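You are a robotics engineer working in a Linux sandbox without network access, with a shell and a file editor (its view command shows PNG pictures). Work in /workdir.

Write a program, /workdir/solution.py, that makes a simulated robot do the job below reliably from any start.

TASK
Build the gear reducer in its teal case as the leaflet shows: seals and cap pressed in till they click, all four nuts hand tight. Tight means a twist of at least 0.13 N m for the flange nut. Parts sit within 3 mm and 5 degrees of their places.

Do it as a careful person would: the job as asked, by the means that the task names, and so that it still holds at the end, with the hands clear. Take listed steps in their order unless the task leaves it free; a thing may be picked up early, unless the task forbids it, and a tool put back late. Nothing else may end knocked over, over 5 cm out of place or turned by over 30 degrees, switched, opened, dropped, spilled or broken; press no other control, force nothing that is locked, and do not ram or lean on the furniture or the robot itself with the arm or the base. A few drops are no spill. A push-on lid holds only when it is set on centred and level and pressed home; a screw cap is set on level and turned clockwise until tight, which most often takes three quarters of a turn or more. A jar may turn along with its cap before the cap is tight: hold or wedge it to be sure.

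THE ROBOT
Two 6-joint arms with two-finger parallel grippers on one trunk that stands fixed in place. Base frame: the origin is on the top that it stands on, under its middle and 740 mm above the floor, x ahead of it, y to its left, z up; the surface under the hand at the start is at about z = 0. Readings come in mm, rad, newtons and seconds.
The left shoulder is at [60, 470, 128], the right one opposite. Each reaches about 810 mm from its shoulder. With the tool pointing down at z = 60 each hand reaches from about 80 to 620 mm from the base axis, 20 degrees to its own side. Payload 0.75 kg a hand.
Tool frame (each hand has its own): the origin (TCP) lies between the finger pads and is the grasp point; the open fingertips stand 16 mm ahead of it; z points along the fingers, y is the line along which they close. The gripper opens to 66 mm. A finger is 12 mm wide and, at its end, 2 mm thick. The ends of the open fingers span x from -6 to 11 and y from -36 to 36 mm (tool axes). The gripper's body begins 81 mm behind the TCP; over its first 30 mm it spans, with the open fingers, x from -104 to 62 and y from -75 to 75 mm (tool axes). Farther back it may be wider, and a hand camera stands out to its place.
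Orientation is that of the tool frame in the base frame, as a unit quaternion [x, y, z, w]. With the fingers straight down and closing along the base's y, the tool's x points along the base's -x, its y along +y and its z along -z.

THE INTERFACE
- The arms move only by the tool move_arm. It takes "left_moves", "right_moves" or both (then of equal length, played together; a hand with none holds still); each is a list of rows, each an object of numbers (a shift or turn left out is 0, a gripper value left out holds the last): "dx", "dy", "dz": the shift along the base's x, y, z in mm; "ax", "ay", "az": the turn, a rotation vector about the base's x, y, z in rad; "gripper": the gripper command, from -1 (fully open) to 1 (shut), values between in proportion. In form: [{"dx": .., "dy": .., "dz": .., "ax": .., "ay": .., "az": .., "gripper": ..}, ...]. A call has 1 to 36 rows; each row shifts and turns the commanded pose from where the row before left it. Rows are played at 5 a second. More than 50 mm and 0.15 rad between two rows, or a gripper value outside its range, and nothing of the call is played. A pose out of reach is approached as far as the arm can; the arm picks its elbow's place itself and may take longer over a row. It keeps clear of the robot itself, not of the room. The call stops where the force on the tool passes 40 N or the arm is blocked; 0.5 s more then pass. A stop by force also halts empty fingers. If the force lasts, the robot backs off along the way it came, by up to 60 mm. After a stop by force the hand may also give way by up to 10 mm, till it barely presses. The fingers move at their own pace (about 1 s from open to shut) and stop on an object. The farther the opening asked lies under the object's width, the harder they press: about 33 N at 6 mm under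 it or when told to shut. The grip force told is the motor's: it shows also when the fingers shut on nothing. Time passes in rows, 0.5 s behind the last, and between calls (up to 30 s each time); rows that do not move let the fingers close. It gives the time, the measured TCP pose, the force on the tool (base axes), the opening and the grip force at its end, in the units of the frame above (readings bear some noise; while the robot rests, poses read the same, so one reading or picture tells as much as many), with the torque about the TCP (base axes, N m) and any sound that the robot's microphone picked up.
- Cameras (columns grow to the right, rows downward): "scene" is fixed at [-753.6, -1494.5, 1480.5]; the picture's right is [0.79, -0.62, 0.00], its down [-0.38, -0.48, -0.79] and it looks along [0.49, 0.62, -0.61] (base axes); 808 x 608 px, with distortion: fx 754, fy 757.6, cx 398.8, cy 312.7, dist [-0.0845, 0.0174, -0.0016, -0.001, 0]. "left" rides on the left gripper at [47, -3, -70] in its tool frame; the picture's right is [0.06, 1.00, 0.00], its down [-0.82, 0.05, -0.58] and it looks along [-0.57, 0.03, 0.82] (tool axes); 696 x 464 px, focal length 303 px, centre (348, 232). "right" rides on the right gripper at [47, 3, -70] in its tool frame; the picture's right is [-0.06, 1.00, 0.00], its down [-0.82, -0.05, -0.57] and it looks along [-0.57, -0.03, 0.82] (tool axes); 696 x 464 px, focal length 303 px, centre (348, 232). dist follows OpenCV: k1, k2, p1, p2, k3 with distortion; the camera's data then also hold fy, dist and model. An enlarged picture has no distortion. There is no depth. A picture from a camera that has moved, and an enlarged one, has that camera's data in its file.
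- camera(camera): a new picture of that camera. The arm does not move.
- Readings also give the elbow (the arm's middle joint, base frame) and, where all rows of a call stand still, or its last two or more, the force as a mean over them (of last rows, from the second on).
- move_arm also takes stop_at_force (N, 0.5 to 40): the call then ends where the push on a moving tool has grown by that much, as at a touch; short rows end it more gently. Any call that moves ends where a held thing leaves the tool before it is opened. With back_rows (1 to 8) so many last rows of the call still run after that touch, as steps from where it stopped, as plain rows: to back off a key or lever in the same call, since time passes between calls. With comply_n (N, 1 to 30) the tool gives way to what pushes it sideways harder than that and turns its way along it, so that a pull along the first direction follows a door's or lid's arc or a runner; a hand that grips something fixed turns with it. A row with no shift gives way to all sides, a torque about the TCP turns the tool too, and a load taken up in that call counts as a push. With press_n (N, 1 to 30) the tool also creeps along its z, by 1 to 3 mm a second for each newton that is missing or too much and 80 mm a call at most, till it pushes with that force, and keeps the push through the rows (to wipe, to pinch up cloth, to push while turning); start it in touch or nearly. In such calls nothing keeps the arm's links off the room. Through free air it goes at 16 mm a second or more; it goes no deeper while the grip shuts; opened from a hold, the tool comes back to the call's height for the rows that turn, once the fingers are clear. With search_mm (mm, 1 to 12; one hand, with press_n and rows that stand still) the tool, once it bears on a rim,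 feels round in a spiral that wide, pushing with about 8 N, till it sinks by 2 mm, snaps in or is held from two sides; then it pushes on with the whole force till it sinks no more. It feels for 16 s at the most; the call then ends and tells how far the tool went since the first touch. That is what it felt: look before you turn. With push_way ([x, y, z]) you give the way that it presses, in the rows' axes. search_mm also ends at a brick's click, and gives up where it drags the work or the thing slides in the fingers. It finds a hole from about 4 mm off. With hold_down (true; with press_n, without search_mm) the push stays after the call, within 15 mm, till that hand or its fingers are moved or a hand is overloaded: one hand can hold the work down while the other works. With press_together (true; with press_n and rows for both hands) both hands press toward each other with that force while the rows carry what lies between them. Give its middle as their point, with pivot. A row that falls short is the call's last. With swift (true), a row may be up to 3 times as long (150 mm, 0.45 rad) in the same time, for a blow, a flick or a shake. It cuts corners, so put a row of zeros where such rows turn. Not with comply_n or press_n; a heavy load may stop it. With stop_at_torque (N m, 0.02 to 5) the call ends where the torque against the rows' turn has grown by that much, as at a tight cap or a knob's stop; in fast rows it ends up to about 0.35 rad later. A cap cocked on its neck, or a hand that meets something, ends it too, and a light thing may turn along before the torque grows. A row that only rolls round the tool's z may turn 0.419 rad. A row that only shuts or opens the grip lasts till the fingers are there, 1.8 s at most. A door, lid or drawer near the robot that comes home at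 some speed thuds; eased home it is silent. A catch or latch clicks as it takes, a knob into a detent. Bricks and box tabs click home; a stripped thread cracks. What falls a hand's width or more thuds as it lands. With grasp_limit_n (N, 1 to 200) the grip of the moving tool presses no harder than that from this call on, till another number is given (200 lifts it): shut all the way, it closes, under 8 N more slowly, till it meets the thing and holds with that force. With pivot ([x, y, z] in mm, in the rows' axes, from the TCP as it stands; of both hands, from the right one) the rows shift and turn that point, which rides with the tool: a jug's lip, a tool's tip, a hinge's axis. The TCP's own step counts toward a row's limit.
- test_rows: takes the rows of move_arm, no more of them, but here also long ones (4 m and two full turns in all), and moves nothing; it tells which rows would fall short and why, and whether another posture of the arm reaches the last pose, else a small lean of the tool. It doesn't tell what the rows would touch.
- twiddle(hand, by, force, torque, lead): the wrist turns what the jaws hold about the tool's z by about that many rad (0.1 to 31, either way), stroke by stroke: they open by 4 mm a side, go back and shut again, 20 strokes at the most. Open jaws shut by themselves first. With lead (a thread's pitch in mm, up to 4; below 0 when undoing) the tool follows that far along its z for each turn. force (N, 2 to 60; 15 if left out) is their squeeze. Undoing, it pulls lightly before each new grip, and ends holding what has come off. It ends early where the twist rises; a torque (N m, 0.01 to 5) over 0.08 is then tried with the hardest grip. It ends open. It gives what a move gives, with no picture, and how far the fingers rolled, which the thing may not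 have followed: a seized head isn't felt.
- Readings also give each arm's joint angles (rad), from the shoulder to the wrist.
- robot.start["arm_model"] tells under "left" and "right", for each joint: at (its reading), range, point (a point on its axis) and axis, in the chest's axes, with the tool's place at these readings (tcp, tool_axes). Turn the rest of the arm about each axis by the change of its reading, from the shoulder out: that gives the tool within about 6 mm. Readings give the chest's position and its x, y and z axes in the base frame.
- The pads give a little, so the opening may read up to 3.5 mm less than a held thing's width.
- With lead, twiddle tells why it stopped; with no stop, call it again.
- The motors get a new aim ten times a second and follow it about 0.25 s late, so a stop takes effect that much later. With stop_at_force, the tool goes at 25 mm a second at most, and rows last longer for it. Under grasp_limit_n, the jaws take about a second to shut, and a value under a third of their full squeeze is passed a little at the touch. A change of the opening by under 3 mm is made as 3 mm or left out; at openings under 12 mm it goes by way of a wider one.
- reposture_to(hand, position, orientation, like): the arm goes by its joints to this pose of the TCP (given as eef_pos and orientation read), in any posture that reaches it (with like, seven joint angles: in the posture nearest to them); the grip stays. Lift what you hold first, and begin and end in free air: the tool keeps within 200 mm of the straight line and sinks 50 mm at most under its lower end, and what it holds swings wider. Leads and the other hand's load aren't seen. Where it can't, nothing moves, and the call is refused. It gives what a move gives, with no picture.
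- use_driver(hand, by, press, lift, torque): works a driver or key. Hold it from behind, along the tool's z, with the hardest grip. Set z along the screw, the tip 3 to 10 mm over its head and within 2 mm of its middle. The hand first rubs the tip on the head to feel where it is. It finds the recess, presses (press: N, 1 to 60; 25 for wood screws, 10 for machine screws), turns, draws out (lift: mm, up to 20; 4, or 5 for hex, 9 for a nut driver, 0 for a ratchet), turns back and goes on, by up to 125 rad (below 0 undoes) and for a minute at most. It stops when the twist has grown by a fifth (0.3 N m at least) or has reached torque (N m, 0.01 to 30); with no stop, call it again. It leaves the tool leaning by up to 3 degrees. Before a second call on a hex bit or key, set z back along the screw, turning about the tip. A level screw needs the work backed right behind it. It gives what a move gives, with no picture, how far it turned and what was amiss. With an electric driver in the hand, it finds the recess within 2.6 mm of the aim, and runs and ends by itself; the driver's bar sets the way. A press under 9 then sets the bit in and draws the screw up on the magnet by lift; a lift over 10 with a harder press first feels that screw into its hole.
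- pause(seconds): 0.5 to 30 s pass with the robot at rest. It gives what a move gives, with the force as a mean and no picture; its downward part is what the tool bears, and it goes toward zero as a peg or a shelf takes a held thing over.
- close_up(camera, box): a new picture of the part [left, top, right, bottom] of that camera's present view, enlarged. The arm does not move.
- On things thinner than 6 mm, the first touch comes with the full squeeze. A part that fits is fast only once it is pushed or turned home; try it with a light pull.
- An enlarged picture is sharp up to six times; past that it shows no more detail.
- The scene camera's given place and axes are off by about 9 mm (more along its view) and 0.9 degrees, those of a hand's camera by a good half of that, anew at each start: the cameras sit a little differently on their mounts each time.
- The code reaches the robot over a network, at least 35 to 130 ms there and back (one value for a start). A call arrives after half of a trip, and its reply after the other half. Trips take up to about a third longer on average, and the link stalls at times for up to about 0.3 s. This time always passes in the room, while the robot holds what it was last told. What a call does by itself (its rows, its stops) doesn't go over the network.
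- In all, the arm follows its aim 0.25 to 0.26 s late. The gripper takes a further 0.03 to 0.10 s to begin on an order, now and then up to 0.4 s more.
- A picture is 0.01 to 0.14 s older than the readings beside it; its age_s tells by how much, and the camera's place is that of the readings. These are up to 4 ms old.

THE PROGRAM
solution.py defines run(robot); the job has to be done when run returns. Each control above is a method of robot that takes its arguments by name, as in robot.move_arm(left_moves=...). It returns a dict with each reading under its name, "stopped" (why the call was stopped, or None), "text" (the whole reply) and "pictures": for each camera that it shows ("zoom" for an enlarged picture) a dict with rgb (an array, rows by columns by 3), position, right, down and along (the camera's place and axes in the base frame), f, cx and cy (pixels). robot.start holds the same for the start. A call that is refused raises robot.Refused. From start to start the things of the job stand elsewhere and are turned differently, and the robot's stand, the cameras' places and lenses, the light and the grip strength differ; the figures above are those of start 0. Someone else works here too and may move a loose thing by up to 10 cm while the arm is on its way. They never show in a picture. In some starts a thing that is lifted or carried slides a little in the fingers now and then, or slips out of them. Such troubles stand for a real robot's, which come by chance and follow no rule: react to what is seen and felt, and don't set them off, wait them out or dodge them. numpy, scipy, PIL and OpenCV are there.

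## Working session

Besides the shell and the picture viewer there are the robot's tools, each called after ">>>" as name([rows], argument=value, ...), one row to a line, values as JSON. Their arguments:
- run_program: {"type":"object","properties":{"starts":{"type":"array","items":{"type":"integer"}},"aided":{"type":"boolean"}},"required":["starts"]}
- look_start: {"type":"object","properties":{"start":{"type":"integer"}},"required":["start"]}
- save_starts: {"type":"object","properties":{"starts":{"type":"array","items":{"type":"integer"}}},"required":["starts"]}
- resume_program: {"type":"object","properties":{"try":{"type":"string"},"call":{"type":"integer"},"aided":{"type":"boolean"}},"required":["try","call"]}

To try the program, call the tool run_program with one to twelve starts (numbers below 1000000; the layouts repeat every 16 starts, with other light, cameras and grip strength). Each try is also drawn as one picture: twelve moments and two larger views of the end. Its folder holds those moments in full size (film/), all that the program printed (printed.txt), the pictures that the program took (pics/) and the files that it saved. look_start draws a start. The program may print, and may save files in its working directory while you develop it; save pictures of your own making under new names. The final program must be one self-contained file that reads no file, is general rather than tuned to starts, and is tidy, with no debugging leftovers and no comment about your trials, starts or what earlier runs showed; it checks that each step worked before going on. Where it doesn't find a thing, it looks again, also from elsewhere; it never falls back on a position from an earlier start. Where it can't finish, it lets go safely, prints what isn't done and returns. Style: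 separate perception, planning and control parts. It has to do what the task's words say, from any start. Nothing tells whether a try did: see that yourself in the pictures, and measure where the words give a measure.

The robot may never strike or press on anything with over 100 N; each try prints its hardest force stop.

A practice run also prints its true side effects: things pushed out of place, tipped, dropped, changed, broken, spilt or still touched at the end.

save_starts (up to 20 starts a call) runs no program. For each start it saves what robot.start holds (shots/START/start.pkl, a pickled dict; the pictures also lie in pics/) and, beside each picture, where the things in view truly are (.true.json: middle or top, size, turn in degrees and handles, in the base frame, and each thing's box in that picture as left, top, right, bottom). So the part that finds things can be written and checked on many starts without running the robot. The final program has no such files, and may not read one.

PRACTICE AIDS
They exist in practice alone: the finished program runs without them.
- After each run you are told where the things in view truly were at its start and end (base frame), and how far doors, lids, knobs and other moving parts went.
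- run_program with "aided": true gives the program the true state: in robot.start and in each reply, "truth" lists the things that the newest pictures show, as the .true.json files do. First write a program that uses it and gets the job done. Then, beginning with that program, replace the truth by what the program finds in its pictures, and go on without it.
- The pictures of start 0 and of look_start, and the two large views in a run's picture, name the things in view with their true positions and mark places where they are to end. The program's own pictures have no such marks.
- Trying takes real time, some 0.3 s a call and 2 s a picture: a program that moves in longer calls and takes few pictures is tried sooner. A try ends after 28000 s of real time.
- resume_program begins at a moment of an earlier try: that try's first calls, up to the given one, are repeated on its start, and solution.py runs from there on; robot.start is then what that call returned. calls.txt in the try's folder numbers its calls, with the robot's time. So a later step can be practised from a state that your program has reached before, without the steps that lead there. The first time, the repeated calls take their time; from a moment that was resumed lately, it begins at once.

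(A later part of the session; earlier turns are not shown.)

View /workdir/pics/a.png

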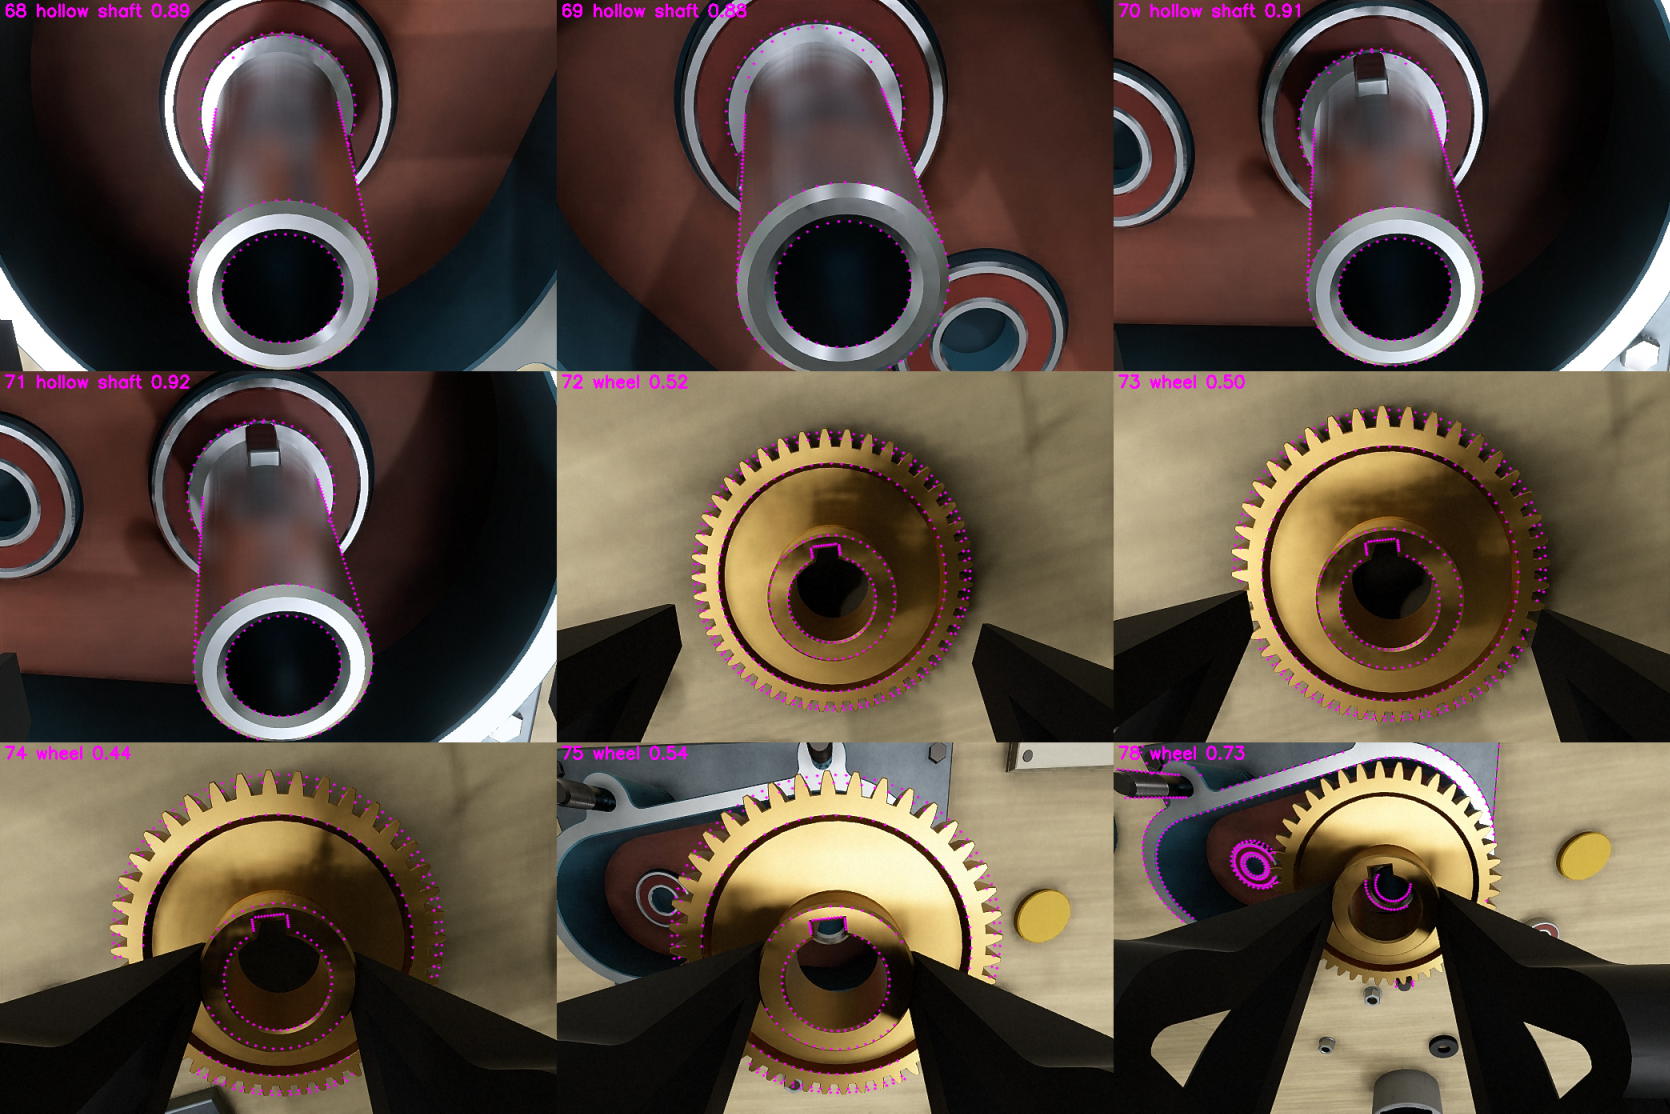

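```bash
cd /workdir; wc -l src/*.py dev/*.py
```

```text
   125 src/a_geometry.py
   112 src/b_edges.py
    60 src/c_arm.py
    68 src/d_shapes.py
   325 src/d_zparts.py
   172 src/e_vision.py
    83 src/f_calibration.py
   142 src/g_scene.py
    93 src/g_survey.py
   175 src/h_plan.py
   204 src/k_hand.py
    86 src/l_cell.py
   189 src/m_skills.py
    13 dev/an_id.py
    12 dev/an_id2.py
    22 dev/an_id3.py
    13 dev/an_id4.py
    15 dev/an_play.py
    12 dev/an_play2.py
     6 dev/an_settle.py
     7 dev/an_step.py
     9 dev/an_step2.py
     8 dev/an_step3.py
    98 dev/casefit.py
    73 dev/devtools.py
    14 dev/err1.py
    28 dev/err2.py
    49 dev/err4.py
    52 dev/exp1.py
    16 dev/exp2.py
    18 dev/exp3.py
    42 dev/exp4.py
     5 dev/exp5.py
     5 dev/exp6.py
    24 dev/exp_id.py
    42 dev/exp_nut.py
    27 dev/exp_parts.py
    25 dev/exp_play.py
    21 dev/exp_settle.py
    17 dev/exp_step.py
    42 dev/lib.py
    10 dev/mont.py
    25 dev/rect.py
    59 dev/refine.py
    23 dev/show.py
    10 dev/showlog.py
    26 dev/t_cal.py
    38 dev/t_case.py
    14 dev/t_chart.py
    21 dev/t_col.py
    39 dev/t_finger.py
    13 dev/t_key.py
    29 dev/t_plan.py
    15 dev/t_self.py
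    12 dev/t_surv.py
    14 dev/tri.py
    16 dev/vis0.py
    33 dev/xlib.py
  2946 total
```

```bash
cd /workdir; cat src/a_geometry.py src/b_edges.py src/c_arm.py
```

```text
"""Builds the gear reducer with two soft arms and their hand cameras.

The file has four parts: geometry (frames and the shapes of the parts), perception (pictures to
poses), planning (grasps, reach and routes) and control (motions, skills and the leaflet's steps).
Lengths are in mm and angles in rad. Poses are 4 x 4 matrices.
"""
from dataclasses import dataclass, field

import cv2
import numpy as np
from scipy.spatial.transform import Rotation

# ======================================================================================
# GEOMETRY: frames
# ======================================================================================

X, Y, Z = np.eye(3)
TOOL_DOWN = np.diag([-1.0, 1.0, -1.0])
rad = np.radians


def pose(position=(0, 0, 0), axes=np.eye(3)):
    matrix = np.eye(4)
    matrix[:3, :3], matrix[:3, 3] = axes, position
    return matrix


def turn(vector):
    return cv2.Rodrigues(np.asarray(vector, float))[0]


def turn_vector(axes):
    return Rotation.from_matrix(axes).as_rotvec()


def inverse(frame):
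    return pose(-frame[:3, :3].T @ frame[:3, 3], frame[:3, :3].T)


def carry(frame, points):
    """Points given in a frame, expressed in its parent."""
    return np.asarray(points, float) @ frame[:3, :3].T + frame[:3, 3]


def nudged(frame, step):
    """A frame shifted by step[:3] and turned about its own origin by step[3:] (parent's axes)."""
    return pose(frame[:3, 3] + step[:3], turn(step[3:]) @ frame[:3, :3])


def difference(goal, frame):
    """The step that nudges a frame onto the goal."""
    return np.r_[goal[:3, 3] - frame[:3, 3], turn_vector(goal[:3, :3] @ frame[:3, :3].T)]


def shifted(frame, shift):
    return pose(frame[:3, 3] + shift, frame[:3, :3])


def raised(frame, height):
    return shifted(frame, height * Z)


def spun(frame, angle):
    """A frame turned about its own z."""
    return frame @ pose(axes=turn(angle * Z))


def turned_about(frame, point, vector):
    """A frame turned by a rotation vector about a point of its parent."""
    return pose(point + turn(vector) @ (frame[:3, 3] - point), turn(vector) @ frame[:3, :3])


def length(vector):
    return float(np.linalg.norm(vector))


def unit(vectors):
    vectors = np.asarray(vectors, float)
    return vectors / np.maximum(np.linalg.norm(vectors, axis=-1, keepdims=True), 1e-12)


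def turn_between(a, b):
    """The shortest turn that takes direction a to direction b."""
    axis = np.cross(unit(a), unit(b))
    return turn(unit(axis) * np.arctan2(length(axis), unit(a) @ unit(b)))


def lean_of(frame):
    """The angle between a frame's z and the vertical."""
    return float(np.arccos(np.clip(frame[2, 2], -1, 1)))


def heading(vector):
    return float(np.arctan2(vector[1], vector[0]))


def radial(angle):
    angle = np.asarray(angle, float)
    return np.stack([np.cos(angle), np.sin(angle), 0 * angle], -1)


def wrap(angle, period=2 * np.pi):
    return (angle + period / 2) % period - period / 2


def cross_matrix(v):
    return np.array([[0, -v[2], v[1]], [v[2], 0, -v[0]], [-v[1], v[0], 0]])


def spread(shift, tilt, lift=None, spin=None):
    """Covariance of a pose that is known to so many mm and degrees (sideways, upward; tilt, spin)."""
    lift, spin = shift if lift is None else lift, tilt if spin is None else spin
    return np.diag(np.r_[shift, shift, lift, rad([tilt, tilt, spin])] ** 2)


def moved_origin(arm):
    """Maps a step about one point to the same motion about a point that lies 'arm' away."""
    matrix = np.eye(6)
    matrix[:3, 3:] = -cross_matrix(arm)
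    return matrix


class Trouble(Exception):
    """A step did not work as it should."""


# ======================================================================================
# GEOMETRY: outlines
# ======================================================================================

# How the colour changes when an edge is crossed outward, as weights on log brightness,
# log red/green and log green/blue. ANY stands for a change of any kind.
BRIGHTER, DARKER = (1.0, 0, 0), (-1.0, 0, 0)
REDDER, LESS_RED = (0, 1.0, 0), (0, -1.0, 0)
WARMER, LESS_YELLOW = (0, 0.8, 1.2), (0, 0, -1.0)
LESS_GREEN = (0, 1.2, -0.7)
ANY = (0, 0, 0)


@dataclass
class Outline:
    """Edge points of a shape with the edge's direction, the way across it and the colour change."""
    points: np.ndarray
    along: np.ndarray
    across: np.ndarray
    cue: np.ndarray

    def __getitem__(self, keep):
        return Outline(self.points[keep], self.along[keep], self.across[keep], self.cue[keep])

    def __len__(self):
        return len(self.points)

    def placed(self, frame):
        axes = frame[:3, :3].T
        return Outline(carry(frame, self.points), self.along @ axes, self.across @ axes, self.cue)

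    def cued(self, cue):
        return Outline(self.points, self.along, self.across, np.tile(cue, (len(self), 1)))

    def facing(self, eye, least=0.0):
        """The points whose outward side is turned to the eye."""
        return self[(unit(eye - self.points) * self.across).sum(1) > least]

    def averted(self, eye, least=0.0):
        return self[(unit(eye - self.points) * self.across).sum(1) < -least]

    @staticmethod
    def join(pieces):
        return Outline(*(np.vstack([getattr(piece, name) for piece in pieces])
                         for name in ("points", "along", "across", "cue")))


def arc(radius, z, cue, count=40, centre=(0, 0), span=(0, 2 * np.pi)):
    outward = radial(span[0] + (np.arange(count) + 0.5) / count * (span[1] - span[0]))
    return Outline(np.r_[centre, z] + radius * outward, np.cross(Z, outward), outward, np.tile(cue, (count, 1)))


def segment(start, end, across, cue, count):
    start, end = np.asarray(start, float), np.asarray(end, float)
    points = start + ((np.arange(count) + 0.5) / count)[:, None] * (end - start)
    return Outline(points, *(np.tile(row, (count, 1)).astype(float) for row in (unit(end - start), across, cue)))


def flanks(radius, low, high, eye, cue, count, centre=(0, 0)):
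    """The two lines that bound an upright cylinder as the eye sees it."""
    towards = eye[:2] - centre
    half = np.arccos(min(1.0, radius / length(towards)))
    lines = []
    for outward in radial(heading(towards) + np.array([half, -half])):
        foot = np.r_[centre, 0] + radius * outward
        lines.append(segment(foot + low * Z, foot + high * Z, outward, cue, count))
    return Outline.join(lines)[np.full(2 * count, half > 0.3)]


@dataclass
class Oval:
    """The hull of two circles on the y axis."""
    y_large: float
    r_large: float
    y_small: float
    r_small: float

    @property
    def taper(self):
        return np.arcsin((self.r_large - self.r_small) / (self.y_small - self.y_large))

    def grown(self, by):
        return Oval(self.y_large, self.r_large + by, self.y_small, self.r_small + by)

    def distance(self, points):
        """Signed distance from the oval, seen from above."""
        x, y = abs(points[..., 0]), points[..., 1]
        nearest = np.clip(y - x * np.tan(self.taper), self.y_large, self.y_small)
        return np.hypot(x, y - nearest) - self.r_large + (nearest - self.y_large) * np.sin(self.taper)

    def outline(self, z, cue, count=24):
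        taper = self.taper
        pieces = [arc(self.r_large, z, cue, 2 * count, (0, self.y_large), (np.pi - taper, 2 * np.pi + taper)),
                  arc(self.r_small, z, cue, 3 * count // 2, (0, self.y_small), (taper, np.pi - taper))]
        for outward in radial([taper, np.pi - taper]):
            pieces.append(segment([0, self.y_large, z] + self.r_large * outward,
                                  [0, self.y_small, z] + self.r_small * outward, outward, cue, count))
        return Outline.join(pieces)


def from_block(across, along):
    """The signed distance from a prism, given those from its side and from its ends."""
    return np.hypot(np.maximum(across, 0), np.maximum(along, 0)) + np.minimum(np.maximum(across, along), 0)


SIGHT_STEPS = np.cumsum(1.5 * 1.07 ** np.arange(27))


def in_sight(points, eye, solid):
    """Whether the lines from points to the eye miss a solid, given as a test on points."""
    return ~solid(points[:, None] + SIGHT_STEPS[:, None] * unit(eye - points)[:, None]).any(1)

# ======================================================================================
# GEOMETRY: the arm
# ======================================================================================

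JOINTS = [0, 1, 3, 4, 5, 6]


class Kinematics:
    """An arm's joints: waist, shoulder, elbow, forearm roll, wrist pitch and wrist roll."""

    def __init__(self, model, chest):
        points, angles = np.array(model["point"]) + chest, model["at"]
        self.shoulder, elbow, wrist = points[1], points[3], points[5]
        upper = elbow - self.shoulder
        self.upper, self.fore, self.hand = length(upper), length(wrist - elbow), length(model["tcp"] + chest - wrist)
        self.crook = np.arctan2(upper @ radial(heading(wrist - self.shoulder)), upper[2]) - angles[1]
        self.low, self.high = np.array(model["range"])[JOINTS].T

    def chain(self, q):
        """The tool's pose, each joint's axis and a point on each axis."""
        waist = turn(q[0] * Z)
        forearm = waist @ turn((q[1] + q[2]) * Y)
        rolled = forearm @ turn(q[3] * Z)
        tool = rolled @ turn(q[4] * Y) @ turn(q[5] * Z)
        elbow = self.shoulder + self.upper * waist @ [np.sin(q[1] + self.crook), 0, np.cos(q[1] + self.crook)]
        wrist = elbow + self.fore * forearm[:, 2]
        axes = np.array([Z, waist[:, 1], waist[:, 1], forearm[:, 2], rolled[:, 1], tool[:, 2]])
        points = np.array([self.shoulder, self.shoulder, elbow, wrist, wrist, wrist])
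        return pose(wrist + self.hand * tool[:, 2], tool), axes, points

    def tool(self, q):
        return self.chain(q)[0]

    def jacobian(self, q):
        tool, axes, points = self.chain(q)
        return np.c_[np.cross(axes, tool[:3, 3] - points), axes].T

    def with_joints_held(self, q, held_at, held, point):
        """Joint angles that put a point of the tool where q puts it, while some joints stay behind."""
        slopes = np.diag([1, 1, 1, 25, 25, 25]) @ moved_origin(self.tool(q)[:3, :3] @ point) @ self.jacobian(q)
        step = np.where(held, held_at - q, 0)
        if not held.all():
            step[~held] = np.linalg.lstsq(slopes[:, ~held], -slopes @ step, rcond=None)[0]
        return q + step

    def stretch(self, tool):
        """How much of the arm's length a pose leaves unused."""
        return self.upper + self.fore - length(tool[:3, 3] - self.hand * tool[:3, 2] - self.shoulder)

    def solve(self, tool):
        """Joint angles for a pose, elbow up. A pose too far away gives the arm at full stretch."""
        way = tool[:3, 3] - self.hand * tool[:3, 2] - self.shoulder
        span = min(length(way), self.upper + self.fore - 0.01)
        slope = np.arctan2(np.hypot(way[0], way[1]), way[2])
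        upper = slope - np.arccos((span ** 2 + self.upper ** 2 - self.fore ** 2) / (2 * span * self.upper))
        fore = slope + np.arccos((span ** 2 + self.fore ** 2 - self.upper ** 2) / (2 * span * self.fore))
        rest = (turn(heading(way) * Z) @ turn(fore * Y)).T @ tool[:3, :3]
        return np.array([heading(way), upper - self.crook, fore - upper + self.crook, heading(rest[:, 2]),
                         np.arccos(np.clip(rest[2, 2], -1, 1)), np.arctan2(rest[2, 1], -rest[2, 0])])
```

```bash
cd /workdir; cat src/d_shapes.py src/d_zparts.py
```

```text
# ======================================================================================
# GEOMETRY: the case and the hand
# ======================================================================================

# The case's frame lies on the table under the layshaft, with y towards the input shaft.
OUTPUT, LAY, INPUT = -58.0, 0.0, 48.0
PLATE_TOP, FLOOR, RIM, STUD_TOP = 8.07, 23.87, 67.2, 103.0
PLATE = np.array([[-83.4, -134.3, 0], [83.4, -134.3, 0], [83.4, 108, 0], [-83.4, 108, 0]])
INSIDE, OUTSIDE = Oval(-57.73, 51.36, 47.77, 37.08), Oval(-57.73, 57.72, 47.77, 44.4)
STUDS = np.array([[-63.65, -57.57], [63.65, -57.57], [-51, 44.06], [51, 44.06]])
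POCKETS = {OUTPUT: 24.37, LAY: 18.12, INPUT: 18.12}


def from_studs(points):
    return np.linalg.norm(points[..., None, :2] - STUDS, axis=-1).min(-1)


def in_case_wall(points):
    studs = from_studs(points)
    wall = (INSIDE.distance(points) > 0) & (OUTSIDE.distance(points) < 0) | (studs < 11)
    return wall & (points[..., 2] < RIM - 0.5) | (studs < 5) & (points[..., 2] < STUD_TOP)


def plate_outline(eye):
    pieces = []
    for start, end in zip(PLATE, np.roll(PLATE, -1, 0)):
        outward, count = np.cross(unit(end - start), Z), int(length(end - start) / 6)
        pieces += [segment(start + PLATE_TOP * Z, end + PLATE_TOP * Z, outward, WARMER, count),
                   segment(start, end, outward, BRIGHTER, count // 2).facing(eye, 0.25)]
    return Outline.join(pieces)


def rim_outline():
    outside = OUTSIDE.outline(RIM, LESS_RED)
    pieces = [INSIDE.outline(RIM, REDDER), outside[from_studs(outside.points) > 18]]
    for stud in STUDS:
        outward = 0 if stud[0] > 0 else np.pi
        pieces.append(arc(11.12, RIM, LESS_RED, 8, stud, (outward - 1.4, outward + 1.4)))
    return Outline.join(pieces)


def empty_case(eye):
    pockets = [arc(radius, FLOOR, REDDER, 36, (0, y)) for y, radius in POCKETS.items()]
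    outline = Outline.join(pockets + [rim_outline(), plate_outline(eye)])
    return outline[in_sight(outline.points, eye, in_case_wall)]


# A finger in the tool's frame, with y counted from its pad: the corners of its tip and of its root.
TIP, PAD = 16.0, 3.0
FINGER = np.array([[8.3, 0, TIP], [-1.7, 0, TIP], [8.3, 1.57, TIP], [-15.7, 3.94, -20], [13.6, 22.3, -20]])


def finger_outline(opening):
    pieces = []
    for side in (1, -1):
        near, far, back, far_root, near_root = (FINGER + opening / 2 * Y) * (1, side, 1)
        pieces += [segment(near, far, -side * Y, BRIGHTER, 14),
                   segment(far + 0.05 * (far_root - far), far_root, -side * Y, BRIGHTER, 20),
                   segment(back + 0.03 * (near_root - back), back + 0.6 * (near_root - back), X + Z, BRIGHTER, 20),
                   segment(near + 0.5 * side * Y, near + 1.3 * side * Y, X + Z, BRIGHTER, 3)]
    return Outline.join(pieces)


def finger_hulls(opening):
    """Corners of the two fingers as far back as the camera sees them."""
    corners = np.vstack([FINGER, [[-1.7, 1.6, TIP], [11, 0, -45], [17, 40, -50], [-24, 4, -45], [-26, 42, -50]]])
    return [(corners + opening / 2 * Y) * (1, side, 1) for side in (1, -1)]

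# ======================================================================================
# GEOMETRY: the parts
# ======================================================================================


class Prism:
    """An upright piece of a thing, between the heights low and high."""

    def distance(self, points, footed=False):
        """Signed distance from the piece. A footed piece reaches down to the table."""
        along = points[..., 2] - self.high
        return from_block(self.across(points), along if footed else np.maximum(along, self.low - points[..., 2]))

    def corners(self):
        return np.vstack([self.border() + z * Z for z in (self.low, self.high)])


@dataclass
class Tube(Prism):
    """A round piece. A drawn tube's flanks belong to the part's outline."""
    inner: float
    outer: float
    low: float
    high: float
    centre: tuple = (0.0, 0.0)
    drawn: bool = True

    def across(self, points):
        radius = np.hypot(points[..., 0] - self.centre[0], points[..., 1] - self.centre[1])
        return np.maximum(radius - self.outer, self.inner - radius if self.inner else -np.inf)

    def border(self):
        return arc(self.outer, 0, ANY, 24, self.centre).points


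@dataclass
class Block(Prism):
    half: tuple
    low: float
    high: float
    centre: tuple = (0.0, 0.0)
    drawn = False

    def across(self, points):
        return from_block(*np.moveaxis(abs(points[..., :2] - self.centre) - self.half, -1, 0))

    def border(self):
        return np.c_[np.array([[1, 1], [-1, 1], [-1, -1], [1, -1]]) * self.half + self.centre, np.zeros(4)]


@dataclass
class Wall(Prism):
    """A piece that follows the case's wall."""
    low: float
    high: float
    drawn = False

    def across(self, points):
        return np.maximum(OUTSIDE.distance(points), -INSIDE.distance(points))

    def border(self):
        return OUTSIDE.outline(0, ANY, 8).points


@dataclass
class Grip:
    """Where the pads close on a part: between two heights, on something of this width."""
    width: float
    low: float
    high: float
    aside: float = 0.0          # how far the pads' middle lies off the centre, along their line
    centre: tuple = (0.0, 0.0)
    facings: tuple = ()         # in the part's frame; any will do if none is given
    room: float = 7.0           # the gap on each side before the fingers close
    force: float = 200.0


@dataclass(eq=False)
class Part:
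    """A kind of thing. Its frame lies in its underside, on its axis."""
    name: str
    pieces: list
    edges: list = ()
    grips: list = ()
    swatches: list = ()         # (colour, points) as seen from above
    fold: int = 0               # how often its outline repeats in a turn; 0 if it is round
    tumbles: tuple = ()         # the angles at which it lies when it has fallen over

    def __post_init__(self):
        self.hull = np.vstack([piece.corners() for piece in self.pieces])
        self.height = float(self.hull[:, 2].max())
        self.radius = float(np.hypot(*self.hull[:, :2].T).max())

    def distance(self, points, footed=False):
        return np.min([piece.distance(points, footed) for piece in self.pieces], axis=0)

    def resting(self, tilt, spin):
        """The part's pose on the table, with its top fallen by this tilt towards this direction."""
        axes = turn(spin * Z) @ turn(tilt * Y)
        return pose(-(self.hull @ axes[2]).min() * Z, axes)

    def __call__(self, eye):
        """The part's edges that an eye can see."""
        sides = [flanks(tube.outer, tube.low + 1, tube.high - 1, eye, ANY, int(tube.high - tube.low) // 2, tube.centre)
                 for tube in self.pieces if tube.drawn and tube.high - tube.low > 5]
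        outline = Outline.join(self.edges + sides)
        return outline[in_sight(outline.points, eye, lambda points: self.distance(points) < -0.4)]


def ring(radius, z, centre=(0, 0)):
    return arc(radius, z, ANY, 12, centre).points


def grid(xs, ys, z):
    return np.array([[x, y, z] for x in xs for y in ys], float)


def teeth(count, root, tip, z, half=1.0):
    """The tooth flanks on a gear's face."""
    pieces = []
    for angle in np.arange(count) * 2 * np.pi / count:
        for side in (1, -1):
            pieces.append(segment([root + 0.8, (half + 0.65) * side, z], [tip - 0.5, half * side, z], side * Y, ANY, 2)
                          .placed(pose(axes=turn(angle * Z))))
    return Outline.join(pieces)


def hexagon(across, z):
    sides = [segment([across / 2, -across * 0.25, z], [across / 2, across * 0.25, z], X, ANY, 6)]
    return Outline.join([sides[0].placed(pose(axes=turn(k * np.pi / 3 * Z))) for k in range(6)])


def bearing(name, bore, inner_ring, outer_ring, outer, height):
    wall = outer - np.sqrt(bore ** 2 - 6 ** 2)
    return Part(name, [Tube(bore, outer, 0, height, drawn=False)],
                [arc(inner_ring, height - 0.45, REDDER), arc(outer_ring, height - 0.45, LESS_RED, 60),
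                 arc(outer, height - 0.6, ANY, 30), arc(bore, height - 0.6, ANY, 20)],
                [Grip(2 * outer, height - 6, height)]
                + [Grip(wall, height - 5, height, side * (outer - wall / 2), room=bore / 2) for side in (1, -1)],
                [("red", ring((inner_ring + outer_ring) / 2, height)), ("not red", ring(bore - 3, height)),
                 ("table", ring(outer + 9, 0))])


def seal(name, bore, outer):
    return Part(name, [Tube(bore, outer, 0, 8)],
                [arc(outer, 7, ANY, 60), arc(outer, 0.8, ANY, 60), arc(bore, 7, ANY, 30), arc(bore, 0.8, ANY, 30)],
                [Grip(2 * outer, 3, 8)],
                [("black", ring(outer - 5, 8)), ("not black", ring(bore - 5, 4)), ("table", ring(outer + 7, 0))])


SMALL_BEARING = bearing("small bearing", 7.55, 10.1, 15.05, 17.5, 11)
LARGE_BEARING = bearing("large bearing", 12.55, 15.25, 20.65, 23.5, 12)
SMALL_SEAL, LARGE_SEAL = seal("small seal", 7.65, 19), seal("large seal", 12.65, 25)

CAP = Part("cap", [Tube(0, 19, 0, 8)], [arc(19, 7, ANY, 60), arc(19, 0.6, LESS_YELLOW, 60)], [Grip(38, 3, 8)],
           [("yellow", ring(14, 8)), ("not rough", ring(5, 8)), ("table", ring(26, 0))])

SLEEVE = Part("sleeve", [Tube(12.7, 16.1, 0, 16.5, drawn=False)],
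              [arc(16.1, 15.7, ANY, 60), arc(12.7, 15.7, ANY, 50), arc(16.1, 0.5, ANY, 30)], [Grip(32.2, 6, 16.5)],
              [("rough", ring(14.5, 14)), ("dim", ring(7, 8)), ("not rough", ring(2, 8)), ("table", ring(26, 0))])

NUT = Part("nut", [Tube(5.2, 10.4, 0, 2.5), Tube(5.2, 8.5, 2.5, 12, drawn=False)],
           [hexagon(16.4, 11.6), arc(5.9, 11.6, BRIGHTER, 30), arc(10.55, 1.8, ANY, 40)],
           [Grip(17, 4, 12, facings=tuple(np.pi / 6 + np.arange(6) * np.pi / 3))],
           [("grey", ring(7, 12)), ("rough", ring(5, 12)), ("dim", ring(1.5, 12)), ("table", ring(19, 0))], fold=6)

KEY_TOP = 33.0
KEY = Outline.join([segment([14.5, -2.3, KEY_TOP], [14.5, 2.3, KEY_TOP], X, DARKER, 12)]
                   + [segment([12.6, 2.65 * side, KEY_TOP], [14.2, 2.65 * side, KEY_TOP], side * Y, DARKER, 6) for side in (1, -1)]
                   + [segment([14.6, 2.7 * side, 16], [14.6, 2.7 * side, 30], side * Y, ANY, 6) for side in (1, -1)])
HOLLOW_SHAFT = Part("hollow shaft", [Tube(8, 12.25, 14, 88), Tube(8, 15.5, 11.5, 14), Tube(8, 12.25, 0, 11.5)],
                    [arc(7.85, 86.8, BRIGHTER, 40), arc(12.25, 86.7, ANY, 50), arc(15.5, 13.4, ANY, 50), arc(12.25, 1, ANY, 30)],
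                    [Grip(24.5, 68, 88)],
                    [("rough", ring(9, 88)), ("grey", ring(10, 88)), ("dim", ring(3, 88)), ("not table", ring(5, 70)), ("not table", ring(14, 12))],
                    tumbles=(rad(92.5),))

PINION = Part("input pinion",
              [Tube(0, 7.25, 57.5, 104), Tube(0, 10, 48, 57.5), Tube(0, 11.5, 30, 48, drawn=False),
               Tube(0, 10, 10.5, 30), Tube(0, 7.25, 0, 10.5), Tube(14.5, 15.8, 30, 48)],
              [arc(7.25, 103.2, ANY, 30), arc(10, 56.7, ANY, 30), arc(10, 48, ANY, 20), arc(10, 11.2, ANY, 20),
               arc(7.25, 1, ANY, 20), teeth(14, 11.5, 16, 48, 0.75)],
              [Grip(14.5, 82, 104)],
              [("grey", ring(3, 104)), ("rough", ring(12, 42)), ("not table", ring(3, 70)), ("not rough", ring(27, 42))],
              fold=14, tumbles=(rad(98),))

LAYSHAFT = Part("layshaft",
                [Tube(0, 7.25, 57.5, 68), Tube(0, 10, 46, 57.5), Tube(0, 33, 34, 46, drawn=False), Tube(0, 15, 13, 34),
                 Tube(0, 10, 10.5, 13), Tube(0, 7.25, 0, 10.5), Tube(35, 35.8, 34, 46)],
                [arc(7.25, 66.8, ANY, 24), arc(9.7, 57.4, ANY, 24), arc(27, 45.7, BRIGHTER, 60), arc(13, 45.7, ANY, 30),
                 arc(7.25, 1, ANY, 20), teeth(34, 31.3, 35.8, 45.7)],
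                [Grip(20, 47.5, 57.5)],
                [("grey", ring(21, 46)), ("rough", ring(34, 44)), ("table", ring(50, 30))], fold=34, tumbles=(rad(50),))

KEYWAY = [segment([13, 4 * side, 26], [16, 4 * side, 26], side * Y, BRIGHTER, 6) for side in (1, -1)]
KEYWAY.append(segment([16.2, -3.5, 26], [16.2, 3.5, 26], X, BRIGHTER, 10))
WHEEL = Part("wheel", [Tube(12.6, 19.2, 0, 26, drawn=False), Tube(12.6, 45.5, 0, 11, drawn=False), Tube(36.5, 45.5, 0, 14)],
             [arc(13.1, 26, BRIGHTER, 40, span=(0.4, 2 * np.pi - 0.4)), arc(18.8, 26, DARKER, 50), arc(36.6, 13.7, BRIGHTER, 80),
              teeth(44, 41.3, 45.5, 13.7)] + KEYWAY,
             [Grip(38.4, 14.5, 26)],
             [("bronze", ring(29, 12)), ("rough", ring(43, 12)), ("dim", ring(5, 20)), ("table", ring(56, 0))], fold=1)

BOSSES = {OUTPUT: (17.0, 25.45, 28.7), LAY: (11.5, 19.45, 22.8), INPUT: (11.5, 19.45, 22.8)}
EAR_TOP, BOSS_TOP = 16.2, 23.0
PLAIN_SIDE = OUTSIDE.grown(0.2).outline(0, ANY)
PLAIN_SIDE = PLAIN_SIDE[from_studs(PLAIN_SIDE.points) > 17]
COVER = Part("cover",
             [Tube(inner, outer, 4, BOSS_TOP, (0, y), drawn=False) for y, (_, inner, outer) in BOSSES.items()]
             + [Tube(5.5, 11, 0, EAR_TOP, tuple(stud), drawn=False) for stud in STUDS]
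             + [Tube(BOSSES[y][0], radius, 0, 4, (0, y)) for y, radius in ((OUTPUT, 57.5), (LAY, 50), (INPUT, 44))],
             [arc(radius, BOSS_TOP, cue, 36, (0, y)) for y, (_, inner, outer) in BOSSES.items()
              for radius, cue in ((inner, BRIGHTER), (outer, DARKER))]
             + [arc(radius, EAR_TOP, cue, 16, stud) for stud in STUDS for radius, cue in ((5.35, BRIGHTER), (10.8, ANY))]
             + [PLAIN_SIDE.placed(pose(3.2 * Z))],
             [Grip(45.6, 8, 23, facings=(np.pi / 2, -np.pi / 2), room=6)],
             [("teal", OUTSIDE.grown(-6).outline(4, ANY, 4).points), ("not teal", PLAIN_SIDE.points[::6] * (1.15, 1.07, 1)),
              ("teal", np.vstack([ring(8, 14, stud)[::2] for stud in STUDS]))], fold=1)

MORE_GREEN = tuple(-np.array(LESS_GREEN))
GASKET = Part("gasket",
              [Tube(5.6, 11.3, 0, 2, tuple(stud)) for stud in STUDS] + [Wall(0, 2)],
              [PLAIN_SIDE.placed(pose(Z)).cued(LESS_GREEN), INSIDE.grown(-0.15).outline(1, MORE_GREEN)]
              + [arc(5.4, 1, MORE_GREEN, 16, stud) for stud in STUDS],
              [Grip(7, -2.5, 2, centre=(side * 45.0, 14.0), room=8, force=20,
                    facings=(side * OUTSIDE.taper + np.pi / 2, side * OUTSIDE.taper - np.pi / 2)) for side in (1, -1)],
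              [("green", OUTSIDE.grown(-3.3).outline(10, ANY, 6).points), ("not green", ring(25, 10)),
               ("green", np.vstack([ring(8, 10, stud)[::2] for stud in STUDS]))], fold=1)

CASE = Part("case",
            [Block((83.4, 121.15), 0, PLATE_TOP, (0, -13.15)), Wall(0, RIM)]
            + [Tube(0, 11.1, 0, RIM, tuple(stud), drawn=False) for stud in STUDS]
            + [Tube(0, 4.9, RIM, STUD_TOP, tuple(stud)) for stud in STUDS],
            [arc(radius, FLOOR, REDDER, 36, (0, y)) for y, radius in POCKETS.items()] + [rim_outline()])
MAST = Part("mast", [Tube(0, 55, 0, 40), Tube(0, 35, 0, 600)])
PEDESTAL = Part("arm's foot", [Tube(0, 108, 0, 22), Tube(0, 65, 0, 170)])
RACK = Part("rack", [Block((27, 103), 0, 14)], fold=2,
            swatches=[("pale", grid((-18, 18), range(-90, 91, 20), 12)), ("not pale", grid((-34, 34), range(-90, 91, 20), 12)),
                      ("not pale", grid((-15, 0, 15), (-112, 112), 12))])
TRAY = Part("tray", [Block((62, 95), 0, 3, (0, -12))] + [Block((62, 4), 0, 10, (0, y)) for y in (-85, -11, 59)])
LEAFLET = Part("leaflet", [Block((60, 213), 0, 20 + 40 * k, (60 + 18 * k, 0)) for k in range(7)], fold=1,
               swatches=[("pale", grid((4,), range(-200, 201, 25), 6)), ("not table", grid((20, 40), range(-200, 201, 50), 30)),
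                         ("table", grid((-8,), range(-200, 201, 25), 0)), ("table", grid((0, 12), (-226, 226), 0))])


@dataclass(eq=False)
class Item:
    """A thing and where it is."""
    part: Part
    pose: np.ndarray

    @property
    def place(self):
        return self.pose[:3, 3]

    @property
    def hull(self):
        return carry(self.pose, self.part.hull)

    @property
    def upright(self):
        return lean_of(self.pose) < rad(20)

    def distance(self, points, footed=False):
        return self.part.distance(carry(inverse(self.pose), points), footed and self.upright)

    def outline(self, eye):
        return self.part(carry(inverse(self.pose), eye)).placed(self.pose)


class Bench:
    """Everything on the table."""

    def __init__(self, case, loose, fixtures):
        self.case, self.loose, self.fixtures, self.fitted = Item(CASE, case), loose, fixtures, []

    def things(self, ignore=()):
        return [item for item in [self.case] + self.fixtures + self.fitted + self.loose if item not in ignore]

    def fitted_one(self, part):
        return next((item for item in self.fitted if item.part is part), None)

    def in_case(self, y, z, x=0.0):
        return self.case.pose @ pose([x, y, z])

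    def clearance(self, ignore=(), enough=12.0):
        """A function that tells how near points come to anything on their way down from above."""
        boxes = [(item, item.hull[:, :2].min(0) - enough, item.hull.max(0) + enough) for item in self.things(ignore)]

        def nearest(points):
            least, low, high = enough, points.min(0), points.max(0)
            for item, start, end in boxes:
                if (high[:2] > start).all() and (low < end).all():
                    near = points[(points[:, :2] > start).all(1) & (points < end).all(1)]
                    least = min(least, item.distance(near, footed=True).min(initial=enough))
            return least
        return nearest

    def covers(self, points, eye, also=(), ignore=()):
        """Whether the case, its parts or some other things stand between points and an eye."""
        items = [item for item in [self.case] + self.fitted + list(also) if item not in ignore]

        def solid(probes):
            inside = np.zeros(probes.shape[:-1], bool)
            for item in items:
                near = ((probes > item.hull.min(0)) & (probes < item.hull.max(0))).all(-1)
                inside[near] |= item.distance(probes[near]) < -0.4
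            return inside
        return ~in_sight(points, eye, solid)

    def uncovered(self, item):
        """The shape of a fitted part without the edges that the rest of the assembly covers."""
        def shape(eye):
            outline = item.part(eye)
            return outline[~self.covers(carry(item.pose, outline.points), carry(item.pose, eye), ignore=[item])]
        return shape

    def assembly(self, eye, held=()):
        """The edges of the case and its parts that an eye sees, as a shape in the case's frame."""
        into_case = inverse(self.case.pose)
        outline = Outline.join([item.outline(eye) for item in [self.case] + self.fitted])
        closed = RIM + 3.5 if self.fitted_one(COVER) else RIM + 0.5 if self.fitted_one(GASKET) else 0
        outline = Outline.join([outline[outline.points[:, 2] > closed],
                                plate_outline(carry(into_case, eye)).placed(self.case.pose)])
        outline = outline[~self.covers(outline.points, eye, held)].placed(into_case)
        return lambda _eye: outline
```

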